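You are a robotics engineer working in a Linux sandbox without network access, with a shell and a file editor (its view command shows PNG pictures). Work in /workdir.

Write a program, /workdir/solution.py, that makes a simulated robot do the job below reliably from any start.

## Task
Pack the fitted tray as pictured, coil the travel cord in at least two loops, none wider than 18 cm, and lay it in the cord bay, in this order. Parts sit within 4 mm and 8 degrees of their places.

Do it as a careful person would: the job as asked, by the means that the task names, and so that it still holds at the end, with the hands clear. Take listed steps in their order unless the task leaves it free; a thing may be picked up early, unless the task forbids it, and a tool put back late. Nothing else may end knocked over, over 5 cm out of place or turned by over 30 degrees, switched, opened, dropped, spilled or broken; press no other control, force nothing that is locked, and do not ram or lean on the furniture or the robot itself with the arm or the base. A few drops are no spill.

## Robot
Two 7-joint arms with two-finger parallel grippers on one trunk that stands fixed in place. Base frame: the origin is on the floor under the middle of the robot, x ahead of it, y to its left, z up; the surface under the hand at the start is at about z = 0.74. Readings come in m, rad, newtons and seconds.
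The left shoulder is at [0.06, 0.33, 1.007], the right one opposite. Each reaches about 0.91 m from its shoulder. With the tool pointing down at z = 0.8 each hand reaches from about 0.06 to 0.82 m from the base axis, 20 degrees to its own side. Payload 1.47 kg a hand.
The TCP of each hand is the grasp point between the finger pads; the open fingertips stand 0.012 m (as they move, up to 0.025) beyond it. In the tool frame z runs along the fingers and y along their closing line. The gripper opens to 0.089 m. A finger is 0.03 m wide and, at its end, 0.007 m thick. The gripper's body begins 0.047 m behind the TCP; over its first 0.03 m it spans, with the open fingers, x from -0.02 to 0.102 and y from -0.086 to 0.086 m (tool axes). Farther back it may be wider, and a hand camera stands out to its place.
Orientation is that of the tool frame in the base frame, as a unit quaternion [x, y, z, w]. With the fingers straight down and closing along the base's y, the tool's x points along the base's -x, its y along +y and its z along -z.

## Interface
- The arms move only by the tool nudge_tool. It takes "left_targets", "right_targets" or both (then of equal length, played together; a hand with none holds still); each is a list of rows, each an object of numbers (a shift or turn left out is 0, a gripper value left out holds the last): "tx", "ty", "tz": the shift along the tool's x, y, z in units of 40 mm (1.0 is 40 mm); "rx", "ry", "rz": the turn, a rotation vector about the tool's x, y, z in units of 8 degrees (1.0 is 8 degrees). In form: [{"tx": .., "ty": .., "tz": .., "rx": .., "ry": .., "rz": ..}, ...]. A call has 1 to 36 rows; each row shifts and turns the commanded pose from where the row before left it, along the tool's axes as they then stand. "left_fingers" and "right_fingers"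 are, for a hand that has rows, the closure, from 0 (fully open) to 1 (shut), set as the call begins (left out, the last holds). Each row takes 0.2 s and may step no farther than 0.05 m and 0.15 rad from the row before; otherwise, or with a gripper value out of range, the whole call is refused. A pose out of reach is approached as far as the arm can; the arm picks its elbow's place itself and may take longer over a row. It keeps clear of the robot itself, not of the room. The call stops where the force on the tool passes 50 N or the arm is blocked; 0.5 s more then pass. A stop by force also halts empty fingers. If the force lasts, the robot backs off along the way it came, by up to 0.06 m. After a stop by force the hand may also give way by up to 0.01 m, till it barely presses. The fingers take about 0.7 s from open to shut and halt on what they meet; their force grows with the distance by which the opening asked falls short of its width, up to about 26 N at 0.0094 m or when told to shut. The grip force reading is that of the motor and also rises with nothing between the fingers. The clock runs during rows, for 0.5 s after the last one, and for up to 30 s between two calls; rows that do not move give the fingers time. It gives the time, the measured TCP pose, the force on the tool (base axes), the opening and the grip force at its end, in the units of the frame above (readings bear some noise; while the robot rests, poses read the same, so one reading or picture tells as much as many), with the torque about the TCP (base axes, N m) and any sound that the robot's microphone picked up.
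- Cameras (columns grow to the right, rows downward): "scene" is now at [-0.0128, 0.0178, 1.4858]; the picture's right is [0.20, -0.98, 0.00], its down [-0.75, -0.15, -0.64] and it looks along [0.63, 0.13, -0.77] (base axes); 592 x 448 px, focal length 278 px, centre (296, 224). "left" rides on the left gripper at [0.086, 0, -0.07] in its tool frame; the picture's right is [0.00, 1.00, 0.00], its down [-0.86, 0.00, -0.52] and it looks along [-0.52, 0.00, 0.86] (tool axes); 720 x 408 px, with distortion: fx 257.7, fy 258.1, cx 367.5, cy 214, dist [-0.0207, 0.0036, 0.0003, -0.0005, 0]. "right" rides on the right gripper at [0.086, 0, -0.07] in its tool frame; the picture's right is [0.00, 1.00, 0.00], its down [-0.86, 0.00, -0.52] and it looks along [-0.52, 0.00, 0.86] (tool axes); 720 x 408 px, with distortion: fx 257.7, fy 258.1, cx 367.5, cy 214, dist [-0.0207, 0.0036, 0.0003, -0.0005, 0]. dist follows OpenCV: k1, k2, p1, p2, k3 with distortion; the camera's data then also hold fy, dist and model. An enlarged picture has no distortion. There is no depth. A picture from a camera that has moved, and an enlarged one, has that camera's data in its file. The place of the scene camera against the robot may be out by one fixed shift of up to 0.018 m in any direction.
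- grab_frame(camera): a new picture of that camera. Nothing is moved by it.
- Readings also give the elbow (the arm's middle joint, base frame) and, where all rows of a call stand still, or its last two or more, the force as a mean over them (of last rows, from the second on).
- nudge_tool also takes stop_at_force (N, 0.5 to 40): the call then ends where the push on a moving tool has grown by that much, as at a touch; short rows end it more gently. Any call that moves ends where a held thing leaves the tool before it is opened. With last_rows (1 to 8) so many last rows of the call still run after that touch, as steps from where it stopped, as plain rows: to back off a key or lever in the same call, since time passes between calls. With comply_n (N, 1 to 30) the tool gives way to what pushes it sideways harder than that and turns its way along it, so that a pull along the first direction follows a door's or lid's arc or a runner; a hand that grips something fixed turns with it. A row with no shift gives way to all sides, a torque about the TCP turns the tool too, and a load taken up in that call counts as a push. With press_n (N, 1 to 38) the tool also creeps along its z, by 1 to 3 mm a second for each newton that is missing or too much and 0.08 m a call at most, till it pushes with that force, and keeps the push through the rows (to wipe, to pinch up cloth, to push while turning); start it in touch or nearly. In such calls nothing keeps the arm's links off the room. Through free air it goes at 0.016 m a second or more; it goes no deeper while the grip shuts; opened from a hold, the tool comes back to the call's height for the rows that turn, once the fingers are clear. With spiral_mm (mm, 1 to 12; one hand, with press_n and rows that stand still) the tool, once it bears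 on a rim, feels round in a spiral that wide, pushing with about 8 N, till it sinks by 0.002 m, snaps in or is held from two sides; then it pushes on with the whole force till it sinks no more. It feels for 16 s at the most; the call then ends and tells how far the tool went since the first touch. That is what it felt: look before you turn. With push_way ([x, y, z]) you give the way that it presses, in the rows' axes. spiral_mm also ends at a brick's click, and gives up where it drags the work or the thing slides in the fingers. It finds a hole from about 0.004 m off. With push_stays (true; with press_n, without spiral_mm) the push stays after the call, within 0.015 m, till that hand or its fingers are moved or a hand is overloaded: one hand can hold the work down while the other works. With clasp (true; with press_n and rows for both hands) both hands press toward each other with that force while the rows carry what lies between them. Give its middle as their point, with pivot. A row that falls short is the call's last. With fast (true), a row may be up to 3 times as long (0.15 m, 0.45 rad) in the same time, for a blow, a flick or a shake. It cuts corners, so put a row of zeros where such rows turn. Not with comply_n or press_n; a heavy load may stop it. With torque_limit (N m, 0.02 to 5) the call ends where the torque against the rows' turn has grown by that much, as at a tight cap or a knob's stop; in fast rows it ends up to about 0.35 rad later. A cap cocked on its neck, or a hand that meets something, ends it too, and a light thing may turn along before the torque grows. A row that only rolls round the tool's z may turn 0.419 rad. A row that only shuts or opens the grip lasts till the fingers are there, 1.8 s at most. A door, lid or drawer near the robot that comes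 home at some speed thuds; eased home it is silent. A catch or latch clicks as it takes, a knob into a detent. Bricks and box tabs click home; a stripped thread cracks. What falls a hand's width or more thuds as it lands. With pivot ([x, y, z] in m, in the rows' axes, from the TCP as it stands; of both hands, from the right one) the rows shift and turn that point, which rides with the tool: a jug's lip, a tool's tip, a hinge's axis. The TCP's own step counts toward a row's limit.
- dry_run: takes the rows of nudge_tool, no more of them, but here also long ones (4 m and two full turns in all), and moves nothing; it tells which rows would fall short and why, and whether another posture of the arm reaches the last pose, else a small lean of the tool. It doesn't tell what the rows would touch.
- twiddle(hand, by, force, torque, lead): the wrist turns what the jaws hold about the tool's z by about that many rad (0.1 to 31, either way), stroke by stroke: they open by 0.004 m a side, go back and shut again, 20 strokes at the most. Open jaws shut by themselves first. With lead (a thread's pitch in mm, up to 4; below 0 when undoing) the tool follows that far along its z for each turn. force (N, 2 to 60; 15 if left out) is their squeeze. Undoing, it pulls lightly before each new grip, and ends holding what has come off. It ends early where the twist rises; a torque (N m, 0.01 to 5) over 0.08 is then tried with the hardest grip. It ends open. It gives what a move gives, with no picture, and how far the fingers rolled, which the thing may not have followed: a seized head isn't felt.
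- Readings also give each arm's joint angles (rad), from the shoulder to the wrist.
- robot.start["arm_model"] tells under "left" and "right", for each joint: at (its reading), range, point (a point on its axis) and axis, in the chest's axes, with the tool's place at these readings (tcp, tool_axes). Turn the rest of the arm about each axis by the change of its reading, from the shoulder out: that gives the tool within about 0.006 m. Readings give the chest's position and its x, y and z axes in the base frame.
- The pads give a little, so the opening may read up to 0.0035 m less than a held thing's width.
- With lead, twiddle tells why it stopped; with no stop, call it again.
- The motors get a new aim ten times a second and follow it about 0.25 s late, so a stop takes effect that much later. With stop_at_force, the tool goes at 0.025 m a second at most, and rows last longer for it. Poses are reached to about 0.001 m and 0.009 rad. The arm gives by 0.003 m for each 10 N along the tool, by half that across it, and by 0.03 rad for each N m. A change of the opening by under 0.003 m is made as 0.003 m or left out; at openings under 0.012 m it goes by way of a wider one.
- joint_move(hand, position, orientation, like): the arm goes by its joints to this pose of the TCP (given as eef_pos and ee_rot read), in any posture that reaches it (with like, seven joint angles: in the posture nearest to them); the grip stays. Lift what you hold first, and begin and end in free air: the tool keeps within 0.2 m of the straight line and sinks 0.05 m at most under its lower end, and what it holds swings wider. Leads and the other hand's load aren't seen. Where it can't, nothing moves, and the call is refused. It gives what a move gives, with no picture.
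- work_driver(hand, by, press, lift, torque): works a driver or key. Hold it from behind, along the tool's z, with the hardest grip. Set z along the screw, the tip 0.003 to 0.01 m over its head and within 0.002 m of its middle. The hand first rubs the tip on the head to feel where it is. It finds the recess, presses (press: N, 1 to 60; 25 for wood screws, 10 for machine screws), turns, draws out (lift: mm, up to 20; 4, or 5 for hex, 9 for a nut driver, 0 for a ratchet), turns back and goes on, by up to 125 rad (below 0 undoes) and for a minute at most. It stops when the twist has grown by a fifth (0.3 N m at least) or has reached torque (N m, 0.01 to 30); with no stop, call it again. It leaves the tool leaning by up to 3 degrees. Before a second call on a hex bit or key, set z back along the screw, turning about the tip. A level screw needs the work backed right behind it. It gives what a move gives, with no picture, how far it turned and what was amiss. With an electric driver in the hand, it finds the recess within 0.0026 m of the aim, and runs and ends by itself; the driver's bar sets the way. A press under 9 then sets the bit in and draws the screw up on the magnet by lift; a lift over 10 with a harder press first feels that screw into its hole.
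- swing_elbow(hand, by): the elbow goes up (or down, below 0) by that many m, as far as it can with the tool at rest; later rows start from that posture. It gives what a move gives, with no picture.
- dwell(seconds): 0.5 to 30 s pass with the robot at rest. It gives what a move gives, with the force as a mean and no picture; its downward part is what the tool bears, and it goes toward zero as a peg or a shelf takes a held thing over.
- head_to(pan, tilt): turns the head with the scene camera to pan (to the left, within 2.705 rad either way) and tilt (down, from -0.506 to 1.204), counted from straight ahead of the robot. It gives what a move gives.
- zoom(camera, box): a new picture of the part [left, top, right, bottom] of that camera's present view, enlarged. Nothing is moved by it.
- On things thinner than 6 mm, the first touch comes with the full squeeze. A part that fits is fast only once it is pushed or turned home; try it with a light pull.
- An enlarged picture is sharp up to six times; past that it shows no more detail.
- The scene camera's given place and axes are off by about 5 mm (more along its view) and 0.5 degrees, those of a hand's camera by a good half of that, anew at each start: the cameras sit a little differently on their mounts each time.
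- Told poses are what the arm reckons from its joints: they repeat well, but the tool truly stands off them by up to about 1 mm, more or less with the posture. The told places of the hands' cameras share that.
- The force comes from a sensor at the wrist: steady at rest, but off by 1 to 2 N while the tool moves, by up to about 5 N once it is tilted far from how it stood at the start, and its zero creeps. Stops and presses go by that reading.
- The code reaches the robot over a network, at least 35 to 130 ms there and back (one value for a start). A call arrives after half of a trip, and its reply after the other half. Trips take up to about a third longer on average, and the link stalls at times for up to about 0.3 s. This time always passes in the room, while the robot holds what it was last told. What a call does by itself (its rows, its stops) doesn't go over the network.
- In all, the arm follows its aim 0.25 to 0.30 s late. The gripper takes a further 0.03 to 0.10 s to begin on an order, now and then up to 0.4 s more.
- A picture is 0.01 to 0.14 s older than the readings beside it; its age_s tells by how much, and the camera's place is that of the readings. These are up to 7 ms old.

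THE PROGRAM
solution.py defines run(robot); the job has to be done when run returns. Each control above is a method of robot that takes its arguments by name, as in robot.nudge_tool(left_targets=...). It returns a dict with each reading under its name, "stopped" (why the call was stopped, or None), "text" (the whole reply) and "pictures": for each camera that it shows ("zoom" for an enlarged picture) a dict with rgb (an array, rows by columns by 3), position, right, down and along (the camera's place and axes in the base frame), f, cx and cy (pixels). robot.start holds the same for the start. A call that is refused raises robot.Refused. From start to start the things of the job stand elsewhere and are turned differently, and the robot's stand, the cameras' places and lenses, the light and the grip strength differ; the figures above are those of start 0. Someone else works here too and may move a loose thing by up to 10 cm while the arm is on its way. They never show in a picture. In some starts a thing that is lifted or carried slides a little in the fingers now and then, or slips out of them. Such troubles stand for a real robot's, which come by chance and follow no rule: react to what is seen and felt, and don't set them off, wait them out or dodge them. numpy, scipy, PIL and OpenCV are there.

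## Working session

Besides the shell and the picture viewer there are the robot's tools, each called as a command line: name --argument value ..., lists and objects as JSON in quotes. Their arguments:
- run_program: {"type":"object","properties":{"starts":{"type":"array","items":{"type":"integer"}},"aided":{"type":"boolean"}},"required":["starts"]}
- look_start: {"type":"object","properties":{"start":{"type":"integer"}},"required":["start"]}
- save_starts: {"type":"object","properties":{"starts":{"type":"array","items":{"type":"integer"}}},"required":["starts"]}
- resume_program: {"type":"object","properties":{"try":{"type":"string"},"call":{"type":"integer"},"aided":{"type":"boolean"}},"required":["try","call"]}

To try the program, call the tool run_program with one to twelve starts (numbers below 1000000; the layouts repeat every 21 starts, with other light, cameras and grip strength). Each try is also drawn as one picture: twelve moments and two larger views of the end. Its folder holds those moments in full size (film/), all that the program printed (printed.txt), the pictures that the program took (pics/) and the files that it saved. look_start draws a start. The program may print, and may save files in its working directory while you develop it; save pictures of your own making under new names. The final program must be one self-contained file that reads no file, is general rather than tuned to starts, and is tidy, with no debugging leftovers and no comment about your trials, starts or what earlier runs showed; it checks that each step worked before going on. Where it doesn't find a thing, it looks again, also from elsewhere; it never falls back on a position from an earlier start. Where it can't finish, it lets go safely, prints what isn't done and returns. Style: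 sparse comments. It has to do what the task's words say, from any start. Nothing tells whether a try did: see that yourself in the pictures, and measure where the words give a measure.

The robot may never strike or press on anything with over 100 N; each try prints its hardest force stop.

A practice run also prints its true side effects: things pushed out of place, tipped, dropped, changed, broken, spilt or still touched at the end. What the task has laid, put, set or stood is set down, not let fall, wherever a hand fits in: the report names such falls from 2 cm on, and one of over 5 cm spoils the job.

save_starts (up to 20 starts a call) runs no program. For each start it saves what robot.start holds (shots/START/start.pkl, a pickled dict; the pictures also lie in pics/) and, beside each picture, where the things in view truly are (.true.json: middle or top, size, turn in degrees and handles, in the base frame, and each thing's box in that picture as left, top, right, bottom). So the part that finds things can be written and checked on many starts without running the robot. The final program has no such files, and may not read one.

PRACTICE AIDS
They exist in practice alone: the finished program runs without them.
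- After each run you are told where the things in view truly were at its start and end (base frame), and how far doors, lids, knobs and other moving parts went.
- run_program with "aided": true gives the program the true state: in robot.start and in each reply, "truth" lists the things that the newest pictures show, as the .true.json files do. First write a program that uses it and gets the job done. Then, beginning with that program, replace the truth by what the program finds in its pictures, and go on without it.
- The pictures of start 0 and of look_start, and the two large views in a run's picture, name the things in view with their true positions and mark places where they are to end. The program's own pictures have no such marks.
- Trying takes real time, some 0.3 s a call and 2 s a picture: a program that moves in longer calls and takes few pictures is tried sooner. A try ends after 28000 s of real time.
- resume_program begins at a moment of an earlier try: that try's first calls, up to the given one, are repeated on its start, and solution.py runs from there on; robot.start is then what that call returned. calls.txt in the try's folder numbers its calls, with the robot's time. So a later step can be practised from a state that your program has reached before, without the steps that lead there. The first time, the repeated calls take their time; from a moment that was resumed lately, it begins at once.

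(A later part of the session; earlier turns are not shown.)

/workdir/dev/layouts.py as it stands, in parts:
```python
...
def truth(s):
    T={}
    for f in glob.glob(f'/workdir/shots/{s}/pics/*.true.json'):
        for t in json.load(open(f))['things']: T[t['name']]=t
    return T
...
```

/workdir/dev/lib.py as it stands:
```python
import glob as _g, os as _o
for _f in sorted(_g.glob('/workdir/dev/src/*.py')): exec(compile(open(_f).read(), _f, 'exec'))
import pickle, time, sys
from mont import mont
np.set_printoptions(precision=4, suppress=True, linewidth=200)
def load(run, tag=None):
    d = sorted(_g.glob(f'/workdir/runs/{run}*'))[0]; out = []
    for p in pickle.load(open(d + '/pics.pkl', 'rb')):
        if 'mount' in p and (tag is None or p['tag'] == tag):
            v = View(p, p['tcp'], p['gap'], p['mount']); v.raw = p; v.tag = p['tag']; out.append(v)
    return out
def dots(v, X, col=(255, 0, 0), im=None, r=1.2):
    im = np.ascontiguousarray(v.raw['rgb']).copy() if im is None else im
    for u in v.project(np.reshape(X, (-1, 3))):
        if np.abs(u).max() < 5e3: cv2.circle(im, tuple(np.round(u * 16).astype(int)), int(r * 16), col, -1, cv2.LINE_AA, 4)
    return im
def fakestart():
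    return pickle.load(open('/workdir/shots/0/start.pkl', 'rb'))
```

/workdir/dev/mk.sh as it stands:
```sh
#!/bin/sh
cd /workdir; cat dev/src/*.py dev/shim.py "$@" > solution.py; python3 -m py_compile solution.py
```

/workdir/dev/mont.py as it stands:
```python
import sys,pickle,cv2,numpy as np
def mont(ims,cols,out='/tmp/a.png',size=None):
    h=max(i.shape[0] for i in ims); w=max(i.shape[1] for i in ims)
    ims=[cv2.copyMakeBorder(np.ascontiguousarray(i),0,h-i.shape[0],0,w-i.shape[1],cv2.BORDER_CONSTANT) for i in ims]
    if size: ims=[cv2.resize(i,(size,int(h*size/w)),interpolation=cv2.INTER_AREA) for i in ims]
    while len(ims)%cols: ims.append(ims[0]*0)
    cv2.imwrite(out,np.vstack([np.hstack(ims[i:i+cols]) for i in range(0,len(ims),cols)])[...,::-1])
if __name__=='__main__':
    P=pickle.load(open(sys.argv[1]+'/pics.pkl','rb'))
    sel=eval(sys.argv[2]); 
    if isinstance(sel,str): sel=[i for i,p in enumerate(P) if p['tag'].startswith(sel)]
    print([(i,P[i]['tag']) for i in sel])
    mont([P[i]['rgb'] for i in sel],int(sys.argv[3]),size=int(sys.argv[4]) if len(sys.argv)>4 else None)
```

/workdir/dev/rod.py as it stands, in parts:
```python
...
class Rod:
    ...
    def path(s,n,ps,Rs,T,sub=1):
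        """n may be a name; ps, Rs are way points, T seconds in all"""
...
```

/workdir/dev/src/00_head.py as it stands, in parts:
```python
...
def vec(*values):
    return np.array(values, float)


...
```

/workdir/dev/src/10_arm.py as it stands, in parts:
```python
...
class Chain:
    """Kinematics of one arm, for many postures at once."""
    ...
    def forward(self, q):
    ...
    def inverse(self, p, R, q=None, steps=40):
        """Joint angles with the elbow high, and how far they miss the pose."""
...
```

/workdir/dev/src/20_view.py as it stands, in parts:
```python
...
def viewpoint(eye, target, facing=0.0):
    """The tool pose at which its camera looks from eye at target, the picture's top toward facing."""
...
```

```bash
cd /workdir && cat > /tmp/t.py <<'E'
import sys; sys.path.insert(0,'/workdir/dev')
from lib import *
st=fakestart(); C={h:Chain(st,h) for h in ('left','right')}
for c in (vec(.625,.11,.74),vec(.625,.06,.74),vec(.675,.06,.74)):
  for h,Ls in (('left',(((-.075,-.02,.43),(-.045,-.02,0),0),((-.06, .05, .27), (-.02, .02, 0), -100), ((-.06, -.06, .27), (-.02, -.02, 0), 70),((-.05, .2, .3), (.05, .35, 0), 30), ((.1, .25, .3), (.08, .35, 0), 20))),('right',(((-.06, -.05, .27), (-.02, -.02, 0), 100), ((-.1, -.02, .3), (-.05, -.02, 0), 0), ((-.08, -.12, .3), (-.03, -.1, 0), -70),((-.18, -.37, .33), (-.16, -.37, 0), 0), ((.14, -.34, .33), (.16, -.34, 0), 0), ((-.02, -.55, .35), (-.0, -.42, 0), 90), ((0, -.22, .35), (0, -.32, 0), -90)))):
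    for e,t,f in Ls:
        p,R=viewpoint(c+e,c+t,np.radians(f)); q,m=C[h].inverse(p,R); P=C[h].forward(q)[2][0]
        print(h,p,m.round(4),q[0].round(2),'maxy',P[:,1].max().round(3),'minz',P[2:,2].min().round(3))
E
python3 /tmp/t.py
```

```text
left [0.5198 0.09   1.0633] [0.] [ 0.57 -0.22  0.    2.2  -0.51  0.69  0.89] maxy 0.364 minz 1.186
left [0.5854 0.1856 0.9041] [0.] [ 0.05  0.28  0.    1.98  0.82  0.96 -2.21] maxy 0.33 minz 1.023
left [0.5672 0.0306 0.9008] [0.] [ 0.79  0.63 -0.    1.45 -0.7   1.39  2.27] maxy 0.33 minz 1.012
left [0.5752 0.3396 0.9331] [0.] [ 0.21  0.01  0.    2.4  -1.64  0.78  2.  ] maxy 0.33 minz 1.007
left [0.6843 0.3776 0.9384] [0.] [ 0.05  0.32 -0.    1.88 -0.91  0.69  1.04] maxy 0.33 minz 1.054
right [0.5854 0.0344 0.9041] [0.] [ 0.47  0.44  0.    1.78  0.86  0.74 -1.88] maxy -0.056 minz 1.023
right [0.5051 0.09   0.9309] [0.] [ 0.88  0.28 -0.    1.96 -0.98  0.64  1.61] maxy 0.09 minz 1.045
right [0.5474 0.0314 0.9372] [0.] [ 0.84  0.55 -0.    1.45 -0.59  1.29  2.26] maxy 0.094 minz 1.063
right [ 0.4138 -0.26    0.9636] [0.] [ 0.21 -0.77  0.01  2.93 -0.3   0.41  0.46] maxy -0.26 minz 1.087
right [ 0.7338 -0.23    0.9636] [0.] [ 0.16  0.38 -0.    1.81 -0.24  0.37  0.35] maxy -0.23 minz 1.087
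right [ 0.6107 -0.4389  0.9793] [0.] [-0.52  0.58  0.    1.38  0.78  1.66 -2.22] maxy -0.33 minz 1.072
right [ 0.625  -0.1026  0.9794] [0.0008] [ 0.66  1.15 -0.02  0.38 -0.7   2.06  2.02] maxy 0.055 minz 1.079
left [0.5198 0.04   1.0633] [0.] [ 0.67 -0.12  0.    2.09 -0.55  0.75  1.  ] maxy 0.351 minz 1.186
left [0.5854 0.1356 0.9041] [0.] [ 0.16  0.29  0.    1.97  0.84  0.9  -2.14] maxy 0.33 minz 1.023
left [ 0.5672 -0.0194  0.9008] [0.] [ 0.85  0.78 -0.    1.2  -0.67  1.5   2.25] maxy 0.33 minz 1.012
left [0.5752 0.2896 0.9331] [0.] [ 0.35  0.05  0.    2.35 -1.53  0.87  1.99] maxy 0.33 minz 1.007
left [0.6843 0.3276 0.9384] [0.] [ 0.15  0.34 -0.    1.85 -0.89  0.76  1.1 ] maxy 0.33 minz 1.054
right [ 0.5854 -0.0156  0.9041] [0.] [ 0.39  0.38  0.    1.86  0.87  0.78 -1.97] maxy -0.106 minz 1.023
right [0.5051 0.04   0.9309] [0.] [ 0.8   0.17 -0.    2.11 -1.03  0.57  1.62] maxy 0.04 minz 1.045
right [ 0.5474 -0.0186  0.9372] [0.] [ 0.77  0.42 -0.    1.65 -0.62  1.2   2.26] maxy 0.044 minz 1.063
right [ 0.4138 -0.31    0.9636] [0.] [ 0.06 -0.81  0.    2.96 -0.09  0.39  0.13] maxy -0.31 minz 1.087
right [ 0.7338 -0.28    0.9636] [0.] [ 0.08  0.36 -0.    1.84 -0.13  0.34  0.18] maxy -0.28 minz 1.087
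right [ 0.6107 -0.4889  0.9793] [0.] [-0.59  0.69  0.    1.2   0.75  1.76 -2.23] maxy -0.33 minz 1.072
right [ 0.625  -0.1526  0.9794] [0.] [ 0.58  0.81 -0.    0.96 -0.68  1.83  2.13] maxy 0.0 minz 1.081
left [0.5698 0.04   1.0633] [0.] [ 0.61  0.01 -0.    1.95 -0.52  0.72  0.92] maxy 0.33 minz 1.186
left [0.6354 0.1356 0.9041] [0.] [ 0.14  0.44  0.    1.76  0.8   0.96 -2.1 ] maxy 0.33 minz 1.023
left [ 0.6172 -0.0194  0.9008] [0.] [ 0.8   0.96 -0.    0.91 -0.69  1.56  2.14] maxy 0.33 minz 1.012
left [0.6252 0.2896 0.9331] [0.] [ 0.31  0.18 -0.    2.18 -1.53  0.84  1.95] maxy 0.33 minz 1.007
left [0.7343 0.3276 0.9384] [0.] [ 0.14  0.5  -0.    1.62 -0.84  0.8   1.02] maxy 0.33 minz 1.054
right [ 0.6354 -0.0156  0.9041] [0.] [ 0.35  0.53  0.    1.65  0.82  0.85 -1.92] maxy -0.106 minz 1.023
right [0.5551 0.04   0.9309] [0.] [ 0.73  0.28 -0.    1.99 -1.    0.54  1.52] maxy 0.04 minz 1.045
right [ 0.5974 -0.0186  0.9372] [0.] [ 0.72  0.55 -0.    1.46 -0.61  1.22  2.18] maxy 0.044 minz 1.063
right [ 0.4638 -0.31    0.9636] [0.] [ 0.04 -0.56  0.    2.82 -0.09  0.28  0.13] maxy -0.31 minz 1.087
right [ 0.7838 -0.28    0.9636] [0.] [ 0.07  0.52 -0.    1.6  -0.1   0.43  0.15] maxy -0.28 minz 1.087
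right [ 0.6607 -0.4889  0.9793] [0.] [-0.56  0.93  0.    0.81  0.79  1.84 -2.1 ] maxy -0.33 minz 1.072
right [ 0.675  -0.1526  0.9794] [0.0093] [ 0.6   1.16 -0.21  0.38 -0.57  1.95  1.92] maxy 0.005 minz 1.076
```

```bash
cd /workdir && sed -i 's/((0, -.22, .35), (0, -.32, 0), -90)/((-.06, -.25, .35), (-.02, -.33, 0), -70)/' dev/e_survey.py && dev/mk.sh dev/e_survey.py
```

```text
(no output)
```

run_program --starts '[0,1,2,3,4,5,6,7,8,9,10,11]' --aided true

```text
start 0: the program ran to its end; ended at 51 s after 28 calls; force stops 0; side effects: none; picture: runs/014_start0/film.png
truly, at the start (base frame, m): blue travel dryer middle [0.731, 0.453, 0.761], turned -92.0 degrees; diffuser bowl middle [0.6, -0.26, 0.768], turned -70.0 degrees; styling nozzle middle [0.854, -0.149, 0.767], turned 129.0 degrees; plug adapter middle [0.645, -0.136, 0.76], turned -63.0 degrees; heat spray middle [0.748, -0.352, 0.775], turned 129.0 degrees; round brush middle [0.758, -0.195, 0.755], turned -85.0 degrees; heat spray cap middle [0.511, -0.308, 0.752], turned -66.0 degrees; travel cord middle [0.511, 0.258, 0.743]; cord bay top [0.586, 0.012, 0.745], turned -90.0 degrees; travel dryer plug middle [0.465, -0.223, 0.748], turned -180.0 degrees; lint filter middle [0.5, -0.44, 0.749], turned -90.0 degrees; motor carrier middle [0.6, -0.43, 0.752], turned -90.0 degrees; fitted tray middle [0.625, 0.11, 0.762], turned -90.0 degrees; filter cap middle [0.5, -0.53, 0.752], turned -90.0 degrees; mica sleeve middle [0.7, -0.44, 0.771], turned -90.0 degrees
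truly, at the end (base frame, m): blue travel dryer middle [0.731, 0.453, 0.761], turned -92.0 degrees; diffuser bowl middle [0.6, -0.26, 0.768], turned -70.0 degrees; styling nozzle middle [0.854, -0.149, 0.767], turned 129.0 degrees; plug adapter middle [0.645, -0.136, 0.76], turned -63.0 degrees; heat spray middle [0.748, -0.352, 0.775], turned 129.0 degrees; round brush middle [0.758, -0.195, 0.755], turned -85.0 degrees; heat spray cap middle [0.511, -0.308, 0.752], turned -66.0 degrees; travel cord middle [0.511, 0.258, 0.743]; cord bay top [0.586, 0.012, 0.745], turned -90.0 degrees; travel dryer plug middle [0.465, -0.223, 0.748], turned -180.0 degrees; fitted tray middle [0.625, 0.11, 0.762], turned -90.0 degrees; motor carrier middle [0.6, -0.43, 0.752], turned -90.0 degrees; lint filter middle [0.5, -0.44, 0.749], turned -90.0 degrees; mica sleeve middle [0.7, -0.44, 0.771], turned -90.0 degrees; packing leaflet middle [0.888, 0.14, 0.873], turned -90.0 degrees
spot [0.6236 0.1066 0.    ]
[0.6226 0.1062 0.0042] 0.6129032258064516
[ 0.009  0.271  0.058  1.988  0.799  0.951 -2.192] [0.1892 0.3261 1.2752]
[ 0.799  0.637 -0.005  1.443 -0.696  1.398  2.269] [0.211 0.175 1.211]
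[ 0.271  0.007 -0.042  2.402 -1.628  0.787  2.005] [0.1131 0.318  1.3002]
[ 0.096  0.311 -0.047  1.897 -0.894  0.679  1.045] [0.1991 0.3191 1.27  ]
[ 0.6242  0.1101 -0.0013] 0.9348409352242238 [-2.2626  0.8617 -8.2894 -0.1349  0.1344  4.0551] [-2.3446 -0.2042  2.6038  2.5892 -2.329  -2.9023]

start 1: the program ran to its end; ended at 51 s after 28 calls; force stops 0; side effects: none; picture: runs/014_start1/film.png
truly, at the start (base frame, m): blue travel dryer middle [0.731, 0.453, 0.761], turned -92.0 degrees; diffuser bowl middle [0.622, -0.186, 0.768], turned -131.0 degrees; styling nozzle middle [0.857, -0.168, 0.767], turned 81.0 degrees; plug adapter middle [0.474, -0.304, 0.76], turned -165.0 degrees; heat spray middle [0.68, -0.355, 0.775], turned -170.0 degrees; round brush middle [0.755, -0.218, 0.755], turned -90.0 degrees; heat spray cap middle [0.633, -0.273, 0.752], turned 91.0 degrees; travel cord middle [0.511, 0.257, 0.743]; cord bay top [0.586, 0.012, 0.745], turned -90.0 degrees; motor carrier middle [0.6, -0.43, 0.752], turned -90.0 degrees; lint filter middle [0.5, -0.44, 0.749], turned -90.0 degrees; fitted tray middle [0.625, 0.11, 0.762], turned -90.0 degrees; mica sleeve middle [0.7, -0.44, 0.771], turned -90.0 degrees; travel dryer plug middle [0.464, -0.223, 0.748], turned -180.0 degrees; fan rotor middle [0.6, -0.53, 0.753], turned -90.0 degrees; filter cap middle [0.5, -0.53, 0.752], turned -90.0 degrees
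truly, at the end (base frame, m): blue travel dryer middle [0.731, 0.453, 0.761], turned -92.0 degrees; diffuser bowl middle [0.622, -0.186, 0.768], turned -131.0 degrees; styling nozzle middle [0.857, -0.168, 0.767], turned 81.0 degrees; plug adapter middle [0.474, -0.304, 0.76], turned -165.0 degrees; heat spray middle [0.68, -0.355, 0.775], turned -170.0 degrees; round brush middle [0.755, -0.218, 0.755], turned -90.0 degrees; heat spray cap middle [0.633, -0.273, 0.752], turned 91.0 degrees; travel cord middle [0.511, 0.257, 0.743]; cord bay top [0.586, 0.012, 0.745], turned -90.0 degrees; travel dryer plug middle [0.464, -0.223, 0.748], turned -180.0 degrees; fitted tray middle [0.625, 0.11, 0.762], turned -90.0 degrees; motor carrier middle [0.6, -0.43, 0.752], turned -90.0 degrees; lint filter middle [0.5, -0.44, 0.749], turned -90.0 degrees; mica sleeve middle [0.7, -0.44, 0.771], turned -90.0 degrees; packing leaflet middle [0.882, 0.104, 0.873], turned -88.0 degrees
spot [0.6269 0.1131 0.    ]
[ 0.6278  0.1133 -0.0009] 0.8933601609657947
[-0.021  0.286  0.075  1.97   0.791  0.958 -2.192] [0.1931 0.3292 1.273 ]
[ 0.796  0.637 -0.021  1.449 -0.696  1.384  2.257] [0.212  0.1759 1.2111]
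[ 0.264  0.016 -0.059  2.389 -1.646  0.773  2.004] [0.1159 0.318  1.299 ]
[ 0.03   0.328  0.014  1.873 -0.909  0.691  1.042] [0.2039 0.325  1.2671]
[0.6249 0.1101 0.0007] 0.9429347826086957 [ 0.4757  1.5085  2.3003 -2.6922  4.425  -0.4219] [-1.8776 -1.1227 -5.1025  0.7513 -4.0613  4.5414]

start 2: the program ran to its end; ended at 50 s after 28 calls; force stops 0; side effects: none; picture: runs/014_start2/film.png
truly, at the start (base frame, m): blue travel dryer middle [0.731, 0.403, 0.761], turned -92.0 degrees; diffuser bowl middle [0.557, -0.265, 0.768], turned -88.0 degrees; styling nozzle middle [0.661, -0.195, 0.767], turned -99.0 degrees; plug adapter middle [0.889, -0.184, 0.76], turned 78.0 degrees; heat spray middle [0.707, -0.405, 0.775], turned -59.0 degrees; round brush middle [0.737, -0.246, 0.755], turned -88.0 degrees; heat spray cap middle [0.797, -0.196, 0.752], turned 58.0 degrees; travel cord middle [0.511, 0.208, 0.743]; cord bay top [0.586, -0.038, 0.745], turned -90.0 degrees; fitted tray middle [0.625, 0.06, 0.762], turned -90.0 degrees; filter cap middle [0.5, -0.58, 0.752], turned -90.0 degrees; lint filter middle [0.5, -0.49, 0.749], turned -90.0 degrees; fan rotor middle [0.6, -0.58, 0.753], turned -90.0 degrees; outlet grille middle [0.495, -0.9, 0.749], turned -90.0 degrees; motor carrier middle [0.6, -0.48, 0.752], turned -90.0 degrees
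truly, at the end (base frame, m): blue travel dryer middle [0.731, 0.403, 0.761], turned -92.0 degrees; diffuser bowl middle [0.557, -0.265, 0.768], turned -88.0 degrees; styling nozzle middle [0.661, -0.195, 0.767], turned -99.0 degrees; plug adapter middle [0.889, -0.184, 0.76], turned 78.0 degrees; heat spray middle [0.707, -0.405, 0.775], turned -59.0 degrees; round brush middle [0.737, -0.246, 0.755], turned -88.0 degrees; heat spray cap middle [0.797, -0.196, 0.752], turned 58.0 degrees; travel cord middle [0.511, 0.208, 0.743]; cord bay top [0.586, -0.038, 0.745], turned -90.0 degrees; travel dryer plug middle [0.465, -0.273, 0.748], turned -180.0 degrees; fitted tray middle [0.625, 0.06, 0.762], turned -90.0 degrees; motor carrier middle [0.6, -0.48, 0.752], turned -90.0 degrees; lint filter middle [0.5, -0.49, 0.749], turned -90.0 degrees; mica sleeve middle [0.7, -0.49, 0.771], turned -90.0 degrees; packing leaflet middle [0.877, 0.083, 0.873], turned -89.0 degrees
spot [0.6247 0.0613 0.    ]
[0.6238 0.0606 0.0009] 0.9535353535353536
[ 0.152  0.284  0.009  1.979  0.843  0.894 -2.142] [0.1909 0.3102 1.2741]
[ 0.852  0.775 -0.002  1.215 -0.67   1.497  2.251] [0.22   0.148  1.1801]
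[ 0.384  0.044 -0.033  2.356 -1.531  0.871  1.995] [0.1211 0.3072 1.2972]
[ 0.185  0.333 -0.044  1.855 -0.874  0.749  1.091] [0.204  0.306  1.2671]
[ 0.6255  0.06   -0.0012] 0.9364522417153996 [ 4.2812 -0.255  -1.4371  3.2647 -7.6491  1.7675] [ 2.3188 -0.6712  3.4339  4.8593  2.0822  0.2213]

start 3: the program ran to its end; ended at 50 s after 28 calls; force stops 0; side effects: none; picture: runs/014_start3/film.png
truly, at the start (base frame, m): blue travel dryer middle [0.781, 0.403, 0.761], turned -92.0 degrees; diffuser bowl middle [0.731, -0.362, 0.768], turned 95.0 degrees; styling nozzle middle [0.595, -0.205, 0.767], turned -115.0 degrees; plug adapter middle [0.934, -0.312, 0.76], turned 179.0 degrees; heat spray middle [0.594, -0.291, 0.775], turned -167.0 degrees; round brush middle [0.814, -0.281, 0.755], turned -91.0 degrees; heat spray cap middle [0.565, -0.367, 0.752], turned 139.0 degrees; travel cord middle [0.561, 0.208, 0.743]; cord bay top [0.636, -0.038, 0.745], turned -90.0 degrees; fitted tray middle [0.675, 0.06, 0.762], turned -90.0 degrees; filter cap middle [0.55, -0.58, 0.752], turned -90.0 degrees; lint filter middle [0.55, -0.49, 0.749], turned -90.0 degrees
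truly, at the end (base frame, m): blue travel dryer middle [0.781, 0.403, 0.761], turned -92.0 degrees; diffuser bowl middle [0.731, -0.362, 0.768], turned 95.0 degrees; styling nozzle middle [0.595, -0.205, 0.767], turned -115.0 degrees; plug adapter middle [0.934, -0.312, 0.76], turned 179.0 degrees; heat spray middle [0.594, -0.291, 0.775], turned -167.0 degrees; round brush middle [0.814, -0.281, 0.755], turned -91.0 degrees; heat spray cap middle [0.565, -0.367, 0.752], turned 139.0 degrees; travel cord middle [0.561, 0.208, 0.743]; cord bay top [0.636, -0.038, 0.745], turned -90.0 degrees; travel dryer plug middle [0.515, -0.273, 0.748], turned -180.0 degrees; fitted tray middle [0.675, 0.06, 0.762], turned -90.0 degrees; motor carrier middle [0.65, -0.48, 0.752], turned -90.0 degrees; lint filter middle [0.55, -0.49, 0.749], turned -90.0 degrees; mica sleeve middle [0.75, -0.49, 0.771], turned -90.0 degrees; packing leaflet middle [0.929, 0.062, 0.873], turned -86.0 degrees
spot [0.6728 0.0578 0.    ]
[0.6719 0.0606 0.0006] 0.9583333333333334
[ 0.115  0.429  0.024  1.772  0.798  0.948 -2.093] [0.2291 0.309  1.251 ]
[ 0.819  0.942 -0.033  0.939 -0.663  1.548  2.14 ] [0.2442 0.1351 1.137 ]
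[ 0.316  0.175 -0.009  2.196 -1.536  0.84   1.955] [0.1579 0.2991 1.2859]
[ 0.15   0.487 -0.01   1.639 -0.84   0.798  1.028] [0.2418 0.3032 1.2409]
[ 0.6748  0.0599 -0.004 ] 0.9338235294117647 [ 1.5705 -3.481   1.1355 -0.7077 -1.7202  3.4409] [ 1.144  -2.1686 -2.486  -2.3043 -0.2654  5.5705]

start 4: the program ran to its end; ended at 48 s after 28 calls; force stops 0; side effects: none; picture: runs/014_start4/film.png
truly, at the start (base frame, m): blue travel dryer middle [0.781, 0.403, 0.761], turned -92.0 degrees; diffuser bowl middle [0.88, -0.361, 0.768], turned -34.0 degrees; styling nozzle middle [0.568, -0.386, 0.767], turned -30.0 degrees; plug adapter middle [0.682, -0.306, 0.76], turned -17.0 degrees; heat spray middle [0.744, -0.415, 0.775], turned -62.0 degrees; round brush middle [0.748, -0.27, 0.755], turned -91.0 degrees; heat spray cap middle [0.588, -0.256, 0.752], turned -99.0 degrees; travel cord middle [0.561, 0.208, 0.743]; cord bay top [0.636, -0.038, 0.745], turned -90.0 degrees; filter cap middle [0.55, -0.58, 0.752], turned -90.0 degrees; fitted tray middle [0.675, 0.06, 0.762], turned -90.0 degrees; lint filter middle [0.55, -0.49, 0.749], turned -90.0 degrees
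truly, at the end (base frame, m): blue travel dryer middle [0.781, 0.403, 0.761], turned -92.0 degrees; diffuser bowl middle [0.88, -0.361, 0.768], turned -34.0 degrees; styling nozzle middle [0.568, -0.386, 0.767], turned -30.0 degrees; plug adapter middle [0.682, -0.306, 0.76], turned -17.0 degrees; heat spray middle [0.744, -0.415, 0.775], turned -62.0 degrees; round brush middle [0.748, -0.27, 0.755], turned -91.0 degrees; heat spray cap middle [0.588, -0.256, 0.752], turned -99.0 degrees; travel cord middle [0.561, 0.208, 0.743]; cord bay top [0.636, -0.038, 0.745], turned -90.0 degrees; travel dryer plug middle [0.515, -0.273, 0.748], turned -180.0 degrees; fitted tray middle [0.675, 0.06, 0.762], turned -90.0 degrees; motor carrier middle [0.65, -0.48, 0.752], turned -90.0 degrees; lint filter middle [0.55, -0.49, 0.749], turned -90.0 degrees; mica sleeve middle [0.75, -0.49, 0.771], turned -90.0 degrees; packing leaflet middle [0.938, 0.083, 0.873], turned -91.0 degrees
spot [0.676  0.0583 0.    ]
[ 0.6746  0.0599 -0.0014] 0.9384920634920635
[ 0.145  0.438 -0.009  1.756  0.803  0.962 -2.091] [0.23   0.3061 1.25  ]
[ 0.81   0.958 -0.021  0.909 -0.67   1.559  2.128] [0.2471 0.1349 1.1321]
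[ 0.33   0.182 -0.021  2.187 -1.538  0.84   1.951] [0.159  0.2968 1.2862]
[ 0.145  0.496 -0.002  1.621 -0.834  0.805  1.019] [0.2441 0.3028 1.2399]
[ 0.6752  0.06   -0.0043] 0.9383614088820827 [ 0.6114  0.9804 -2.4721  1.8752 -1.7288  2.2213] [ 0.7088  0.9661  0.4811 -0.6383  2.5849  3.0892]

start 5: the program ran to its end; ended at 50 s after 28 calls; force stops 0; side effects: none; picture: runs/014_start5/film.png
truly, at the start (base frame, m): blue travel dryer middle [0.781, 0.403, 0.761], turned -92.0 degrees; diffuser bowl middle [0.768, -0.321, 0.768], turned 85.0 degrees; styling nozzle middle [0.672, -0.244, 0.767], turned -92.0 degrees; plug adapter middle [0.589, -0.185, 0.76], turned -22.0 degrees; heat spray middle [0.655, -0.326, 0.775], turned 130.0 degrees; round brush middle [0.869, -0.265, 0.755], turned -75.0 degrees; heat spray cap middle [0.419, -0.399, 0.752], turned -164.0 degrees; travel cord middle [0.561, 0.208, 0.743]; cord bay top [0.636, -0.038, 0.745], turned -90.0 degrees; fitted tray middle [0.675, 0.06, 0.762], turned -90.0 degrees; travel dryer plug middle [0.515, -0.273, 0.748], turned -180.0 degrees; lint filter middle [0.55, -0.49, 0.749], turned -90.0 degrees
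truly, at the end (base frame, m): blue travel dryer middle [0.781, 0.403, 0.761], turned -92.0 degrees; diffuser bowl middle [0.768, -0.321, 0.768], turned 85.0 degrees; styling nozzle middle [0.672, -0.244, 0.767], turned -92.0 degrees; plug adapter middle [0.589, -0.185, 0.76], turned -22.0 degrees; heat spray middle [0.655, -0.326, 0.775], turned 130.0 degrees; round brush middle [0.869, -0.265, 0.755], turned -75.0 degrees; heat spray cap middle [0.419, -0.399, 0.752], turned -164.0 degrees; travel cord middle [0.561, 0.208, 0.743]; cord bay top [0.636, -0.038, 0.745], turned -90.0 degrees; travel dryer plug middle [0.515, -0.273, 0.748], turned -180.0 degrees; fitted tray middle [0.675, 0.06, 0.762], turned -90.0 degrees; motor carrier middle [0.65, -0.48, 0.752], turned -90.0 degrees; lint filter middle [0.55, -0.49, 0.749], turned -90.0 degrees; mica sleeve middle [0.75, -0.49, 0.771], turned -90.0 degrees; packing leaflet middle [0.923, 0.075, 0.873], turned -88.0 degrees
spot [0.6751 0.0582 0.    ]
[ 0.6733  0.0598 -0.0017] 0.9662698412698413
[ 0.159  0.436 -0.026  1.759  0.815  0.967 -2.098] [0.23   0.3041 1.2499]
[ 0.831  0.956 -0.063  0.916 -0.634  1.55   2.124] [0.244  0.1329 1.133 ]
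[ 0.319  0.178 -0.009  2.192 -1.536  0.843  1.951] [0.158  0.298  1.2859]
[ 0.147  0.49  -0.005  1.632 -0.84   0.801  1.03 ] [0.2419 0.3031 1.241 ]
[ 0.6754  0.0595 -0.0049] 0.9314750290360047 [-0.847  -1.2321  1.5724  3.0969  1.6177  4.2641] [ 2.1784 -1.1655  1.3869 -0.4355  0.0426  3.2987]

start 6: the program ran to its end; ended at 51 s after 28 calls; force stops 0; side effects: none; picture: runs/014_start6/film.png
truly, at the start (base frame, m): blue travel dryer middle [0.731, 0.453, 0.761], turned -92.0 degrees; diffuser bowl middle [0.549, -0.151, 0.768], turned -70.0 degrees; styling nozzle middle [0.921, -0.183, 0.767], turned -130.0 degrees; plug adapter middle [0.396, -0.276, 0.76], turned 6.0 degrees; heat spray middle [0.603, -0.252, 0.775], turned 179.0 degrees; round brush middle [0.754, -0.233, 0.755], turned -89.0 degrees; heat spray cap middle [0.623, -0.361, 0.752], turned -149.0 degrees; travel cord middle [0.511, 0.258, 0.743]; cord bay top [0.586, 0.012, 0.745], turned -90.0 degrees; travel dryer plug middle [0.465, -0.223, 0.748], turned -180.0 degrees; lint filter middle [0.5, -0.44, 0.749], turned -90.0 degrees; motor carrier middle [0.6, -0.43, 0.752], turned -90.0 degrees; fitted tray middle [0.625, 0.11, 0.762], turned -90.0 degrees; filter cap middle [0.5, -0.53, 0.752], turned -90.0 degrees; mica sleeve middle [0.7, -0.44, 0.771], turned -90.0 degrees; fan rotor middle [0.6, -0.53, 0.753], turned -90.0 degrees
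truly, at the end (base frame, m): blue travel dryer middle [0.731, 0.453, 0.761], turned -92.0 degrees; diffuser bowl middle [0.549, -0.151, 0.768], turned -70.0 degrees; styling nozzle middle [0.921, -0.183, 0.767], turned -130.0 degrees; plug adapter middle [0.396, -0.276, 0.76], turned 6.0 degrees; heat spray middle [0.603, -0.252, 0.775], turned 179.0 degrees; round brush middle [0.754, -0.233, 0.755], turned -89.0 degrees; heat spray cap middle [0.623, -0.361, 0.752], turned -149.0 degrees; travel cord middle [0.511, 0.258, 0.743]; cord bay top [0.586, 0.012, 0.745], turned -90.0 degrees; travel dryer plug middle [0.465, -0.223, 0.748], turned -180.0 degrees; fitted tray middle [0.625, 0.11, 0.762], turned -90.0 degrees; motor carrier middle [0.6, -0.43, 0.752], turned -90.0 degrees; lint filter middle [0.5, -0.44, 0.749], turned -90.0 degrees; mica sleeve middle [0.7, -0.44, 0.771], turned -90.0 degrees; packing leaflet middle [0.88, 0.124, 0.873], turned -92.0 degrees
spot [0.6234 0.1134 0.    ]
[0.6251 0.1124 0.0017] 0.9556451612903226
[ 0.     0.279  0.052  1.977  0.801  0.963 -2.203] [0.1911 0.3269 1.2741]
[ 0.789  0.628 -0.007  1.457 -0.7    1.384  2.262] [0.2121 0.1778 1.2129]
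[ 0.248  0.009 -0.038  2.398 -1.648  0.775  2.004] [0.114  0.318  1.2998]
[ 0.077  0.319 -0.038  1.887 -0.895  0.674  1.035] [0.2019 0.321  1.2689]
[0.6248 0.1103 0.0009] 0.9457878315132605 [ 2.5176  1.0686  2.7076  2.3083 -1.9559  0.4324] [-1.0151  2.2821  4.8517  1.3912 -0.1659  3.6821]

start 7: the program ran to its end; ended at 52 s after 28 calls; force stops 0; side effects: none; picture: runs/014_start7/film.png
truly, at the start (base frame, m): blue travel dryer middle [0.731, 0.453, 0.761], turned -92.0 degrees; diffuser bowl middle [0.67, -0.222, 0.768], turned -88.0 degrees; styling nozzle middle [0.897, -0.21, 0.767], turned 29.0 degrees; plug adapter middle [0.424, -0.366, 0.76], turned -84.0 degrees; heat spray middle [0.534, -0.162, 0.775], turned -32.0 degrees; round brush middle [0.768, -0.198, 0.755], turned -91.0 degrees; heat spray cap middle [0.403, -0.157, 0.752], turned -163.0 degrees; travel cord middle [0.511, 0.258, 0.743]; cord bay top [0.586, 0.012, 0.745], turned -90.0 degrees; travel dryer plug middle [0.465, -0.223, 0.748], turned -180.0 degrees; fitted tray middle [0.625, 0.11, 0.762], turned -90.0 degrees; motor carrier middle [0.6, -0.43, 0.752], turned -90.0 degrees; lint filter middle [0.5, -0.44, 0.749], turned -90.0 degrees; mica sleeve middle [0.7, -0.44, 0.771], turned -90.0 degrees; fan rotor middle [0.6, -0.53, 0.753], turned -90.0 degrees; filter cap middle [0.5, -0.53, 0.752], turned -90.0 degrees
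truly, at the end (base frame, m): blue travel dryer middle [0.731, 0.453, 0.761], turned -92.0 degrees; diffuser bowl middle [0.67, -0.222, 0.768], turned -88.0 degrees; styling nozzle middle [0.897, -0.21, 0.767], turned 29.0 degrees; plug adapter middle [0.424, -0.366, 0.76], turned -84.0 degrees; heat spray middle [0.534, -0.162, 0.775], turned -32.0 degrees; round brush middle [0.768, -0.198, 0.755], turned -91.0 degrees; heat spray cap middle [0.403, -0.157, 0.752], turned -163.0 degrees; travel cord middle [0.511, 0.258, 0.743]; cord bay top [0.586, 0.012, 0.745], turned -90.0 degrees; travel dryer plug middle [0.465, -0.223, 0.748], turned -180.0 degrees; fitted tray middle [0.625, 0.11, 0.762], turned -90.0 degrees; motor carrier middle [0.6, -0.43, 0.752], turned -90.0 degrees; lint filter middle [0.5, -0.44, 0.749], turned -90.0 degrees; mica sleeve middle [0.7, -0.44, 0.771], turned -90.0 degrees; packing leaflet middle [0.888, 0.112, 0.873], turned -88.0 degrees
spot [0.6232 0.1105 0.    ]
[ 0.6244  0.1111 -0.0034] 0.9314516129032258
[-0.021  0.274  0.077  1.986  0.798  0.953 -2.197] [0.19   0.3291 1.2751]
[ 0.806  0.63  -0.026  1.456 -0.689  1.384  2.262] [0.21   0.1759 1.213 ]
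[ 0.25   0.005 -0.038  2.402 -1.644  0.777  2.007] [0.1129 0.3188 1.3   ]
[ 0.08   0.321 -0.038  1.885 -0.895  0.681  1.042] [0.2019 0.321  1.2689]
[ 0.6255  0.1108 -0.0002] 0.9372835706040785 [-0.1197  3.7109 -3.1279  9.0112  1.8034 -2.6758] [-0.6641 -2.0771 -2.4043 -1.6837 -6.9175  5.0911]

start 8: the program ran to its end; ended at 48 s after 28 calls; force stops 0; side effects: none; picture: runs/014_start8/film.png
truly, at the start (base frame, m): blue travel dryer middle [0.731, 0.403, 0.761], turned -92.0 degrees; diffuser bowl middle [0.659, -0.245, 0.768], turned 88.0 degrees; styling nozzle middle [0.829, -0.227, 0.767], turned 167.0 degrees; plug adapter middle [0.547, -0.178, 0.76], turned -80.0 degrees; heat spray middle [0.556, -0.372, 0.775], turned -35.0 degrees; round brush middle [0.759, -0.255, 0.755], turned -90.0 degrees; heat spray cap middle [0.727, -0.39, 0.752], turned 15.0 degrees; travel cord middle [0.511, 0.208, 0.743]; cord bay top [0.586, -0.038, 0.745], turned -90.0 degrees; travel dryer plug middle [0.465, -0.273, 0.748], turned -180.0 degrees; motor carrier middle [0.6, -0.48, 0.752], turned -90.0 degrees; lint filter middle [0.5, -0.49, 0.749], turned -90.0 degrees; mica sleeve middle [0.7, -0.49, 0.771], turned -90.0 degrees; filter cap middle [0.5, -0.58, 0.752], turned -90.0 degrees; fan rotor middle [0.6, -0.58, 0.753], turned -90.0 degrees; heater coil middle [0.7, -0.58, 0.769], turned -90.0 degrees
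truly, at the end (base frame, m): blue travel dryer middle [0.731, 0.403, 0.761], turned -92.0 degrees; diffuser bowl middle [0.659, -0.245, 0.768], turned 88.0 degrees; styling nozzle middle [0.829, -0.227, 0.767], turned 167.0 degrees; plug adapter middle [0.547, -0.178, 0.76], turned -80.0 degrees; heat spray middle [0.556, -0.372, 0.775], turned -35.0 degrees; round brush middle [0.759, -0.255, 0.755], turned -90.0 degrees; heat spray cap middle [0.727, -0.39, 0.752], turned 15.0 degrees; travel cord middle [0.511, 0.208, 0.743]; cord bay top [0.586, -0.038, 0.745], turned -90.0 degrees; travel dryer plug middle [0.465, -0.273, 0.748], turned -180.0 degrees; fitted tray middle [0.625, 0.06, 0.762], turned -90.0 degrees; motor carrier middle [0.6, -0.48, 0.752], turned -90.0 degrees; lint filter middle [0.5, -0.49, 0.749], turned -90.0 degrees; mica sleeve middle [0.7, -0.49, 0.771], turned -90.0 degrees; packing leaflet middle [0.869, 0.079, 0.873], turned -90.0 degrees
spot [0.6226 0.0585 0.    ]
[ 0.6265  0.061  -0.0027] 0.9637096774193549
[ 0.155  0.293  0.002  1.969  0.841  0.901 -2.143] [0.1932 0.3091 1.272 ]
[ 0.852  0.777 -0.007  1.215 -0.674  1.491  2.246] [0.2202 0.1481 1.1791]
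[ 0.363  0.051 -0.017  2.347 -1.532  0.864  1.99 ] [0.1229 0.3071 1.297 ]
[ 0.169  0.342 -0.026  1.843 -0.88   0.756  1.093] [0.2059 0.3069 1.2651]
[0.6251 0.0598 0.0007] 0.9483294483294483 [ 2.4825  1.5316  2.1065  0.6036 -2.074  -4.6205] [ 0.6592  3.5417  5.6833  2.8187 -1.3486 -1.6864]

start 9: the program ran to its end; ended at 48 s after 28 calls; force stops 0; side effects: none; picture: runs/014_start9/film.png
truly, at the start (base frame, m): blue travel dryer middle [0.731, 0.403, 0.761], turned -92.0 degrees; diffuser bowl middle [0.861, -0.263, 0.768], turned -149.0 degrees; styling nozzle middle [0.675, -0.192, 0.767], turned -114.0 degrees; plug adapter middle [0.529, -0.22, 0.76], turned -123.0 degrees; heat spray middle [0.624, -0.301, 0.775], turned 94.0 degrees; round brush middle [0.764, -0.264, 0.755], turned -88.0 degrees; heat spray cap middle [0.651, -0.375, 0.752], turned -50.0 degrees; travel cord middle [0.511, 0.208, 0.743]; cord bay top [0.586, -0.038, 0.745], turned -90.0 degrees; travel dryer plug middle [0.465, -0.273, 0.748], turned -180.0 degrees; fitted tray middle [0.625, 0.06, 0.762], turned -90.0 degrees; lint filter middle [0.5, -0.49, 0.749], turned -90.0 degrees
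truly, at the end (base frame, m): blue travel dryer middle [0.731, 0.403, 0.761], turned -92.0 degrees; diffuser bowl middle [0.861, -0.263, 0.768], turned -149.0 degrees; styling nozzle middle [0.675, -0.192, 0.767], turned -114.0 degrees; plug adapter middle [0.529, -0.22, 0.76], turned -123.0 degrees; heat spray middle [0.624, -0.301, 0.775], turned 94.0 degrees; round brush middle [0.764, -0.264, 0.755], turned -88.0 degrees; heat spray cap middle [0.651, -0.375, 0.752], turned -50.0 degrees; travel cord middle [0.511, 0.208, 0.743]; cord bay top [0.586, -0.038, 0.745], turned -90.0 degrees; travel dryer plug middle [0.465, -0.273, 0.748], turned -180.0 degrees; fitted tray middle [0.625, 0.06, 0.762], turned -90.0 degrees; motor carrier middle [0.6, -0.48, 0.752], turned -90.0 degrees; mica sleeve middle [0.7, -0.49, 0.771], turned -90.0 degrees; lint filter middle [0.5, -0.49, 0.749], turned -90.0 degrees; packing leaflet middle [0.881, 0.059, 0.873], turned -93.0 degrees
spot [0.625 0.059 0.   ]
[0.6321 0.0606 0.012 ] 0.46277665995975853
[ 0.134  0.309  0.023  1.944  0.836  0.904 -2.135] [0.1979 0.31   1.27  ]
[ 0.85   0.794 -0.014  1.187 -0.672  1.496  2.238] [0.2231 0.1461 1.175 ]
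[ 0.38   0.066 -0.037  2.33  -1.531  0.864  1.983] [0.1271 0.3049 1.2961]
[ 0.178  0.361 -0.035  1.819 -0.869  0.763  1.08 ] [0.21   0.3051 1.2631]
[ 0.6252  0.0606 -0.001 ] 0.9332273449920508 [ 0.5198  0.6059 11.0811 -6.5828 -1.3155  1.6746] [-0.0564 -0.2654  3.1767  3.793  -2.8502  2.915 ]

start 10: the program ran to its end; ended at 51 s after 28 calls; force stops 0; side effects: none; picture: runs/014_start10/film.png
truly, at the start (base frame, m): blue travel dryer middle [0.731, 0.453, 0.761], turned -92.0 degrees; diffuser bowl middle [0.618, -0.211, 0.768], turned 171.0 degrees; styling nozzle middle [0.914, -0.169, 0.767], turned -166.0 degrees; plug adapter middle [0.529, -0.276, 0.76], turned 6.0 degrees; heat spray middle [0.369, -0.21, 0.775], turned -81.0 degrees; round brush middle [0.736, -0.207, 0.755], turned -87.0 degrees; heat spray cap middle [0.544, -0.343, 0.752], turned -55.0 degrees; travel cord middle [0.511, 0.258, 0.743]; cord bay top [0.586, 0.012, 0.745], turned -90.0 degrees; travel dryer plug middle [0.465, -0.223, 0.748], turned -180.0 degrees; fitted tray middle [0.625, 0.11, 0.762], turned -90.0 degrees; lint filter middle [0.5, -0.44, 0.749], turned -90.0 degrees; motor carrier middle [0.6, -0.43, 0.752], turned -90.0 degrees; filter cap middle [0.5, -0.53, 0.752], turned -90.0 degrees
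truly, at the end (base frame, m): blue travel dryer middle [0.731, 0.453, 0.761], turned -92.0 degrees; diffuser bowl middle [0.618, -0.211, 0.768], turned 171.0 degrees; styling nozzle middle [0.914, -0.169, 0.767], turned -166.0 degrees; plug adapter middle [0.529, -0.276, 0.76], turned 6.0 degrees; heat spray middle [0.369, -0.21, 0.775], turned -81.0 degrees; round brush middle [0.736, -0.207, 0.755], turned -87.0 degrees; heat spray cap middle [0.544, -0.343, 0.752], turned -55.0 degrees; travel cord middle [0.511, 0.258, 0.743]; cord bay top [0.586, 0.012, 0.745], turned -90.0 degrees; travel dryer plug middle [0.465, -0.223, 0.748], turned -180.0 degrees; fitted tray middle [0.625, 0.11, 0.762], turned -90.0 degrees; motor carrier middle [0.6, -0.43, 0.752], turned -90.0 degrees; lint filter middle [0.5, -0.44, 0.749], turned -90.0 degrees; mica sleeve middle [0.7, -0.44, 0.771], turned -90.0 degrees; packing leaflet middle [0.878, 0.125, 0.873], turned -90.0 degrees
spot [0.6222 0.1101 0.    ]
[0.6241 0.1097 0.0011] 0.9495967741935484
[ 0.012  0.274  0.047  1.984  0.801  0.955 -2.194] [0.19   0.3261 1.2751]
[ 0.789  0.634  0.     1.45  -0.703  1.393  2.265] [0.2122 0.1771 1.2119]
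[ 0.271  0.005 -0.056  2.402 -1.644  0.778  2.007] [0.1129 0.318  1.2999]
[ 0.049  0.318  0.     1.888 -0.915  0.684  1.052] [0.201  0.3229 1.269 ]
[0.6244 0.1099 0.0049] 0.9520337682271681 [ 0.5873  0.4774 -3.2762  0.258  -0.807  -3.7389] [ 0.7873  1.6162  0.953  -5.1077  2.8857 -2.8684]

start 11: the program ran to its end; ended at 49 s after 28 calls; force stops 0; side effects: none; picture: runs/014_start11/film.png
truly, at the start (base frame, m): blue travel dryer middle [0.781, 0.403, 0.761], turned -92.0 degrees; diffuser bowl middle [0.634, -0.249, 0.768], turned 3.0 degrees; styling nozzle middle [0.747, -0.175, 0.767], turned -87.0 degrees; plug adapter middle [0.902, -0.194, 0.76], turned 40.0 degrees; heat spray middle [0.497, -0.353, 0.775], turned -110.0 degrees; round brush middle [0.817, -0.302, 0.755], turned -101.0 degrees; heat spray cap middle [0.689, -0.367, 0.752], turned -67.0 degrees; travel cord middle [0.561, 0.208, 0.743]; cord bay top [0.636, -0.038, 0.745], turned -90.0 degrees; travel dryer plug middle [0.515, -0.273, 0.748], turned -180.0 degrees; fitted tray middle [0.675, 0.06, 0.762], turned -90.0 degrees; lint filter middle [0.55, -0.49, 0.749], turned -90.0 degrees; motor carrier middle [0.65, -0.48, 0.752], turned -90.0 degrees; filter cap middle [0.55, -0.58, 0.752], turned -90.0 degrees
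truly, at the end (base frame, m): blue travel dryer middle [0.781, 0.403, 0.761], turned -92.0 degrees; diffuser bowl middle [0.634, -0.249, 0.768], turned 3.0 degrees; styling nozzle middle [0.747, -0.175, 0.767], turned -87.0 degrees; plug adapter middle [0.902, -0.194, 0.76], turned 40.0 degrees; heat spray middle [0.497, -0.353, 0.775], turned -110.0 degrees; round brush middle [0.817, -0.302, 0.755], turned -101.0 degrees; heat spray cap middle [0.689, -0.367, 0.752], turned -67.0 degrees; travel cord middle [0.561, 0.208, 0.743]; cord bay top [0.636, -0.038, 0.745], turned -90.0 degrees; travel dryer plug middle [0.515, -0.273, 0.748], turned -180.0 degrees; fitted tray middle [0.675, 0.06, 0.762], turned -90.0 degrees; motor carrier middle [0.65, -0.48, 0.752], turned -90.0 degrees; lint filter middle [0.55, -0.49, 0.749], turned -90.0 degrees; mica sleeve middle [0.75, -0.49, 0.771], turned -90.0 degrees; packing leaflet middle [0.929, 0.086, 0.873], turned -91.0 degrees
spot [0.6759 0.0578 0.    ]
[0.6764 0.0615 0.0064] 0.9523809523809523
[ 0.136  0.445 -0.005  1.745  0.806  0.97  -2.1  ] [0.2321 0.3069 1.2491]
[ 0.819  0.96  -0.047  0.909 -0.649  1.548  2.121] [0.247 0.135 1.132]
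[ 0.316  0.187 -0.012  2.183 -1.541  0.838  1.953] [0.1609 0.2979 1.2849]
[ 0.138  0.504  0.002  1.613 -0.84   0.806  1.019] [0.2461 0.304  1.238 ]
[ 0.6747  0.0603 -0.0012] 0.9514824797843666 [ 1.0852  0.9112  2.5932  0.4239 -1.3122  5.987 ] [ 0.2274  1.1509 -0.5831 -0.1479 -3.6974  3.4977]
```

```bash
cd /workdir
cat > /tmp/t.py <<'E'
import sys; sys.path.insert(0,'/workdir/dev')
from lib import *
V=load('014_start3','P')+load('014_start7','P')[:2]
mont([v.raw['rgb'] for v in V],2); print(V[0].raw['rgb'].shape,V[0].f)
E
python3 /tmp/t.py
```

```text
(411, 720, 3) 249.9
```

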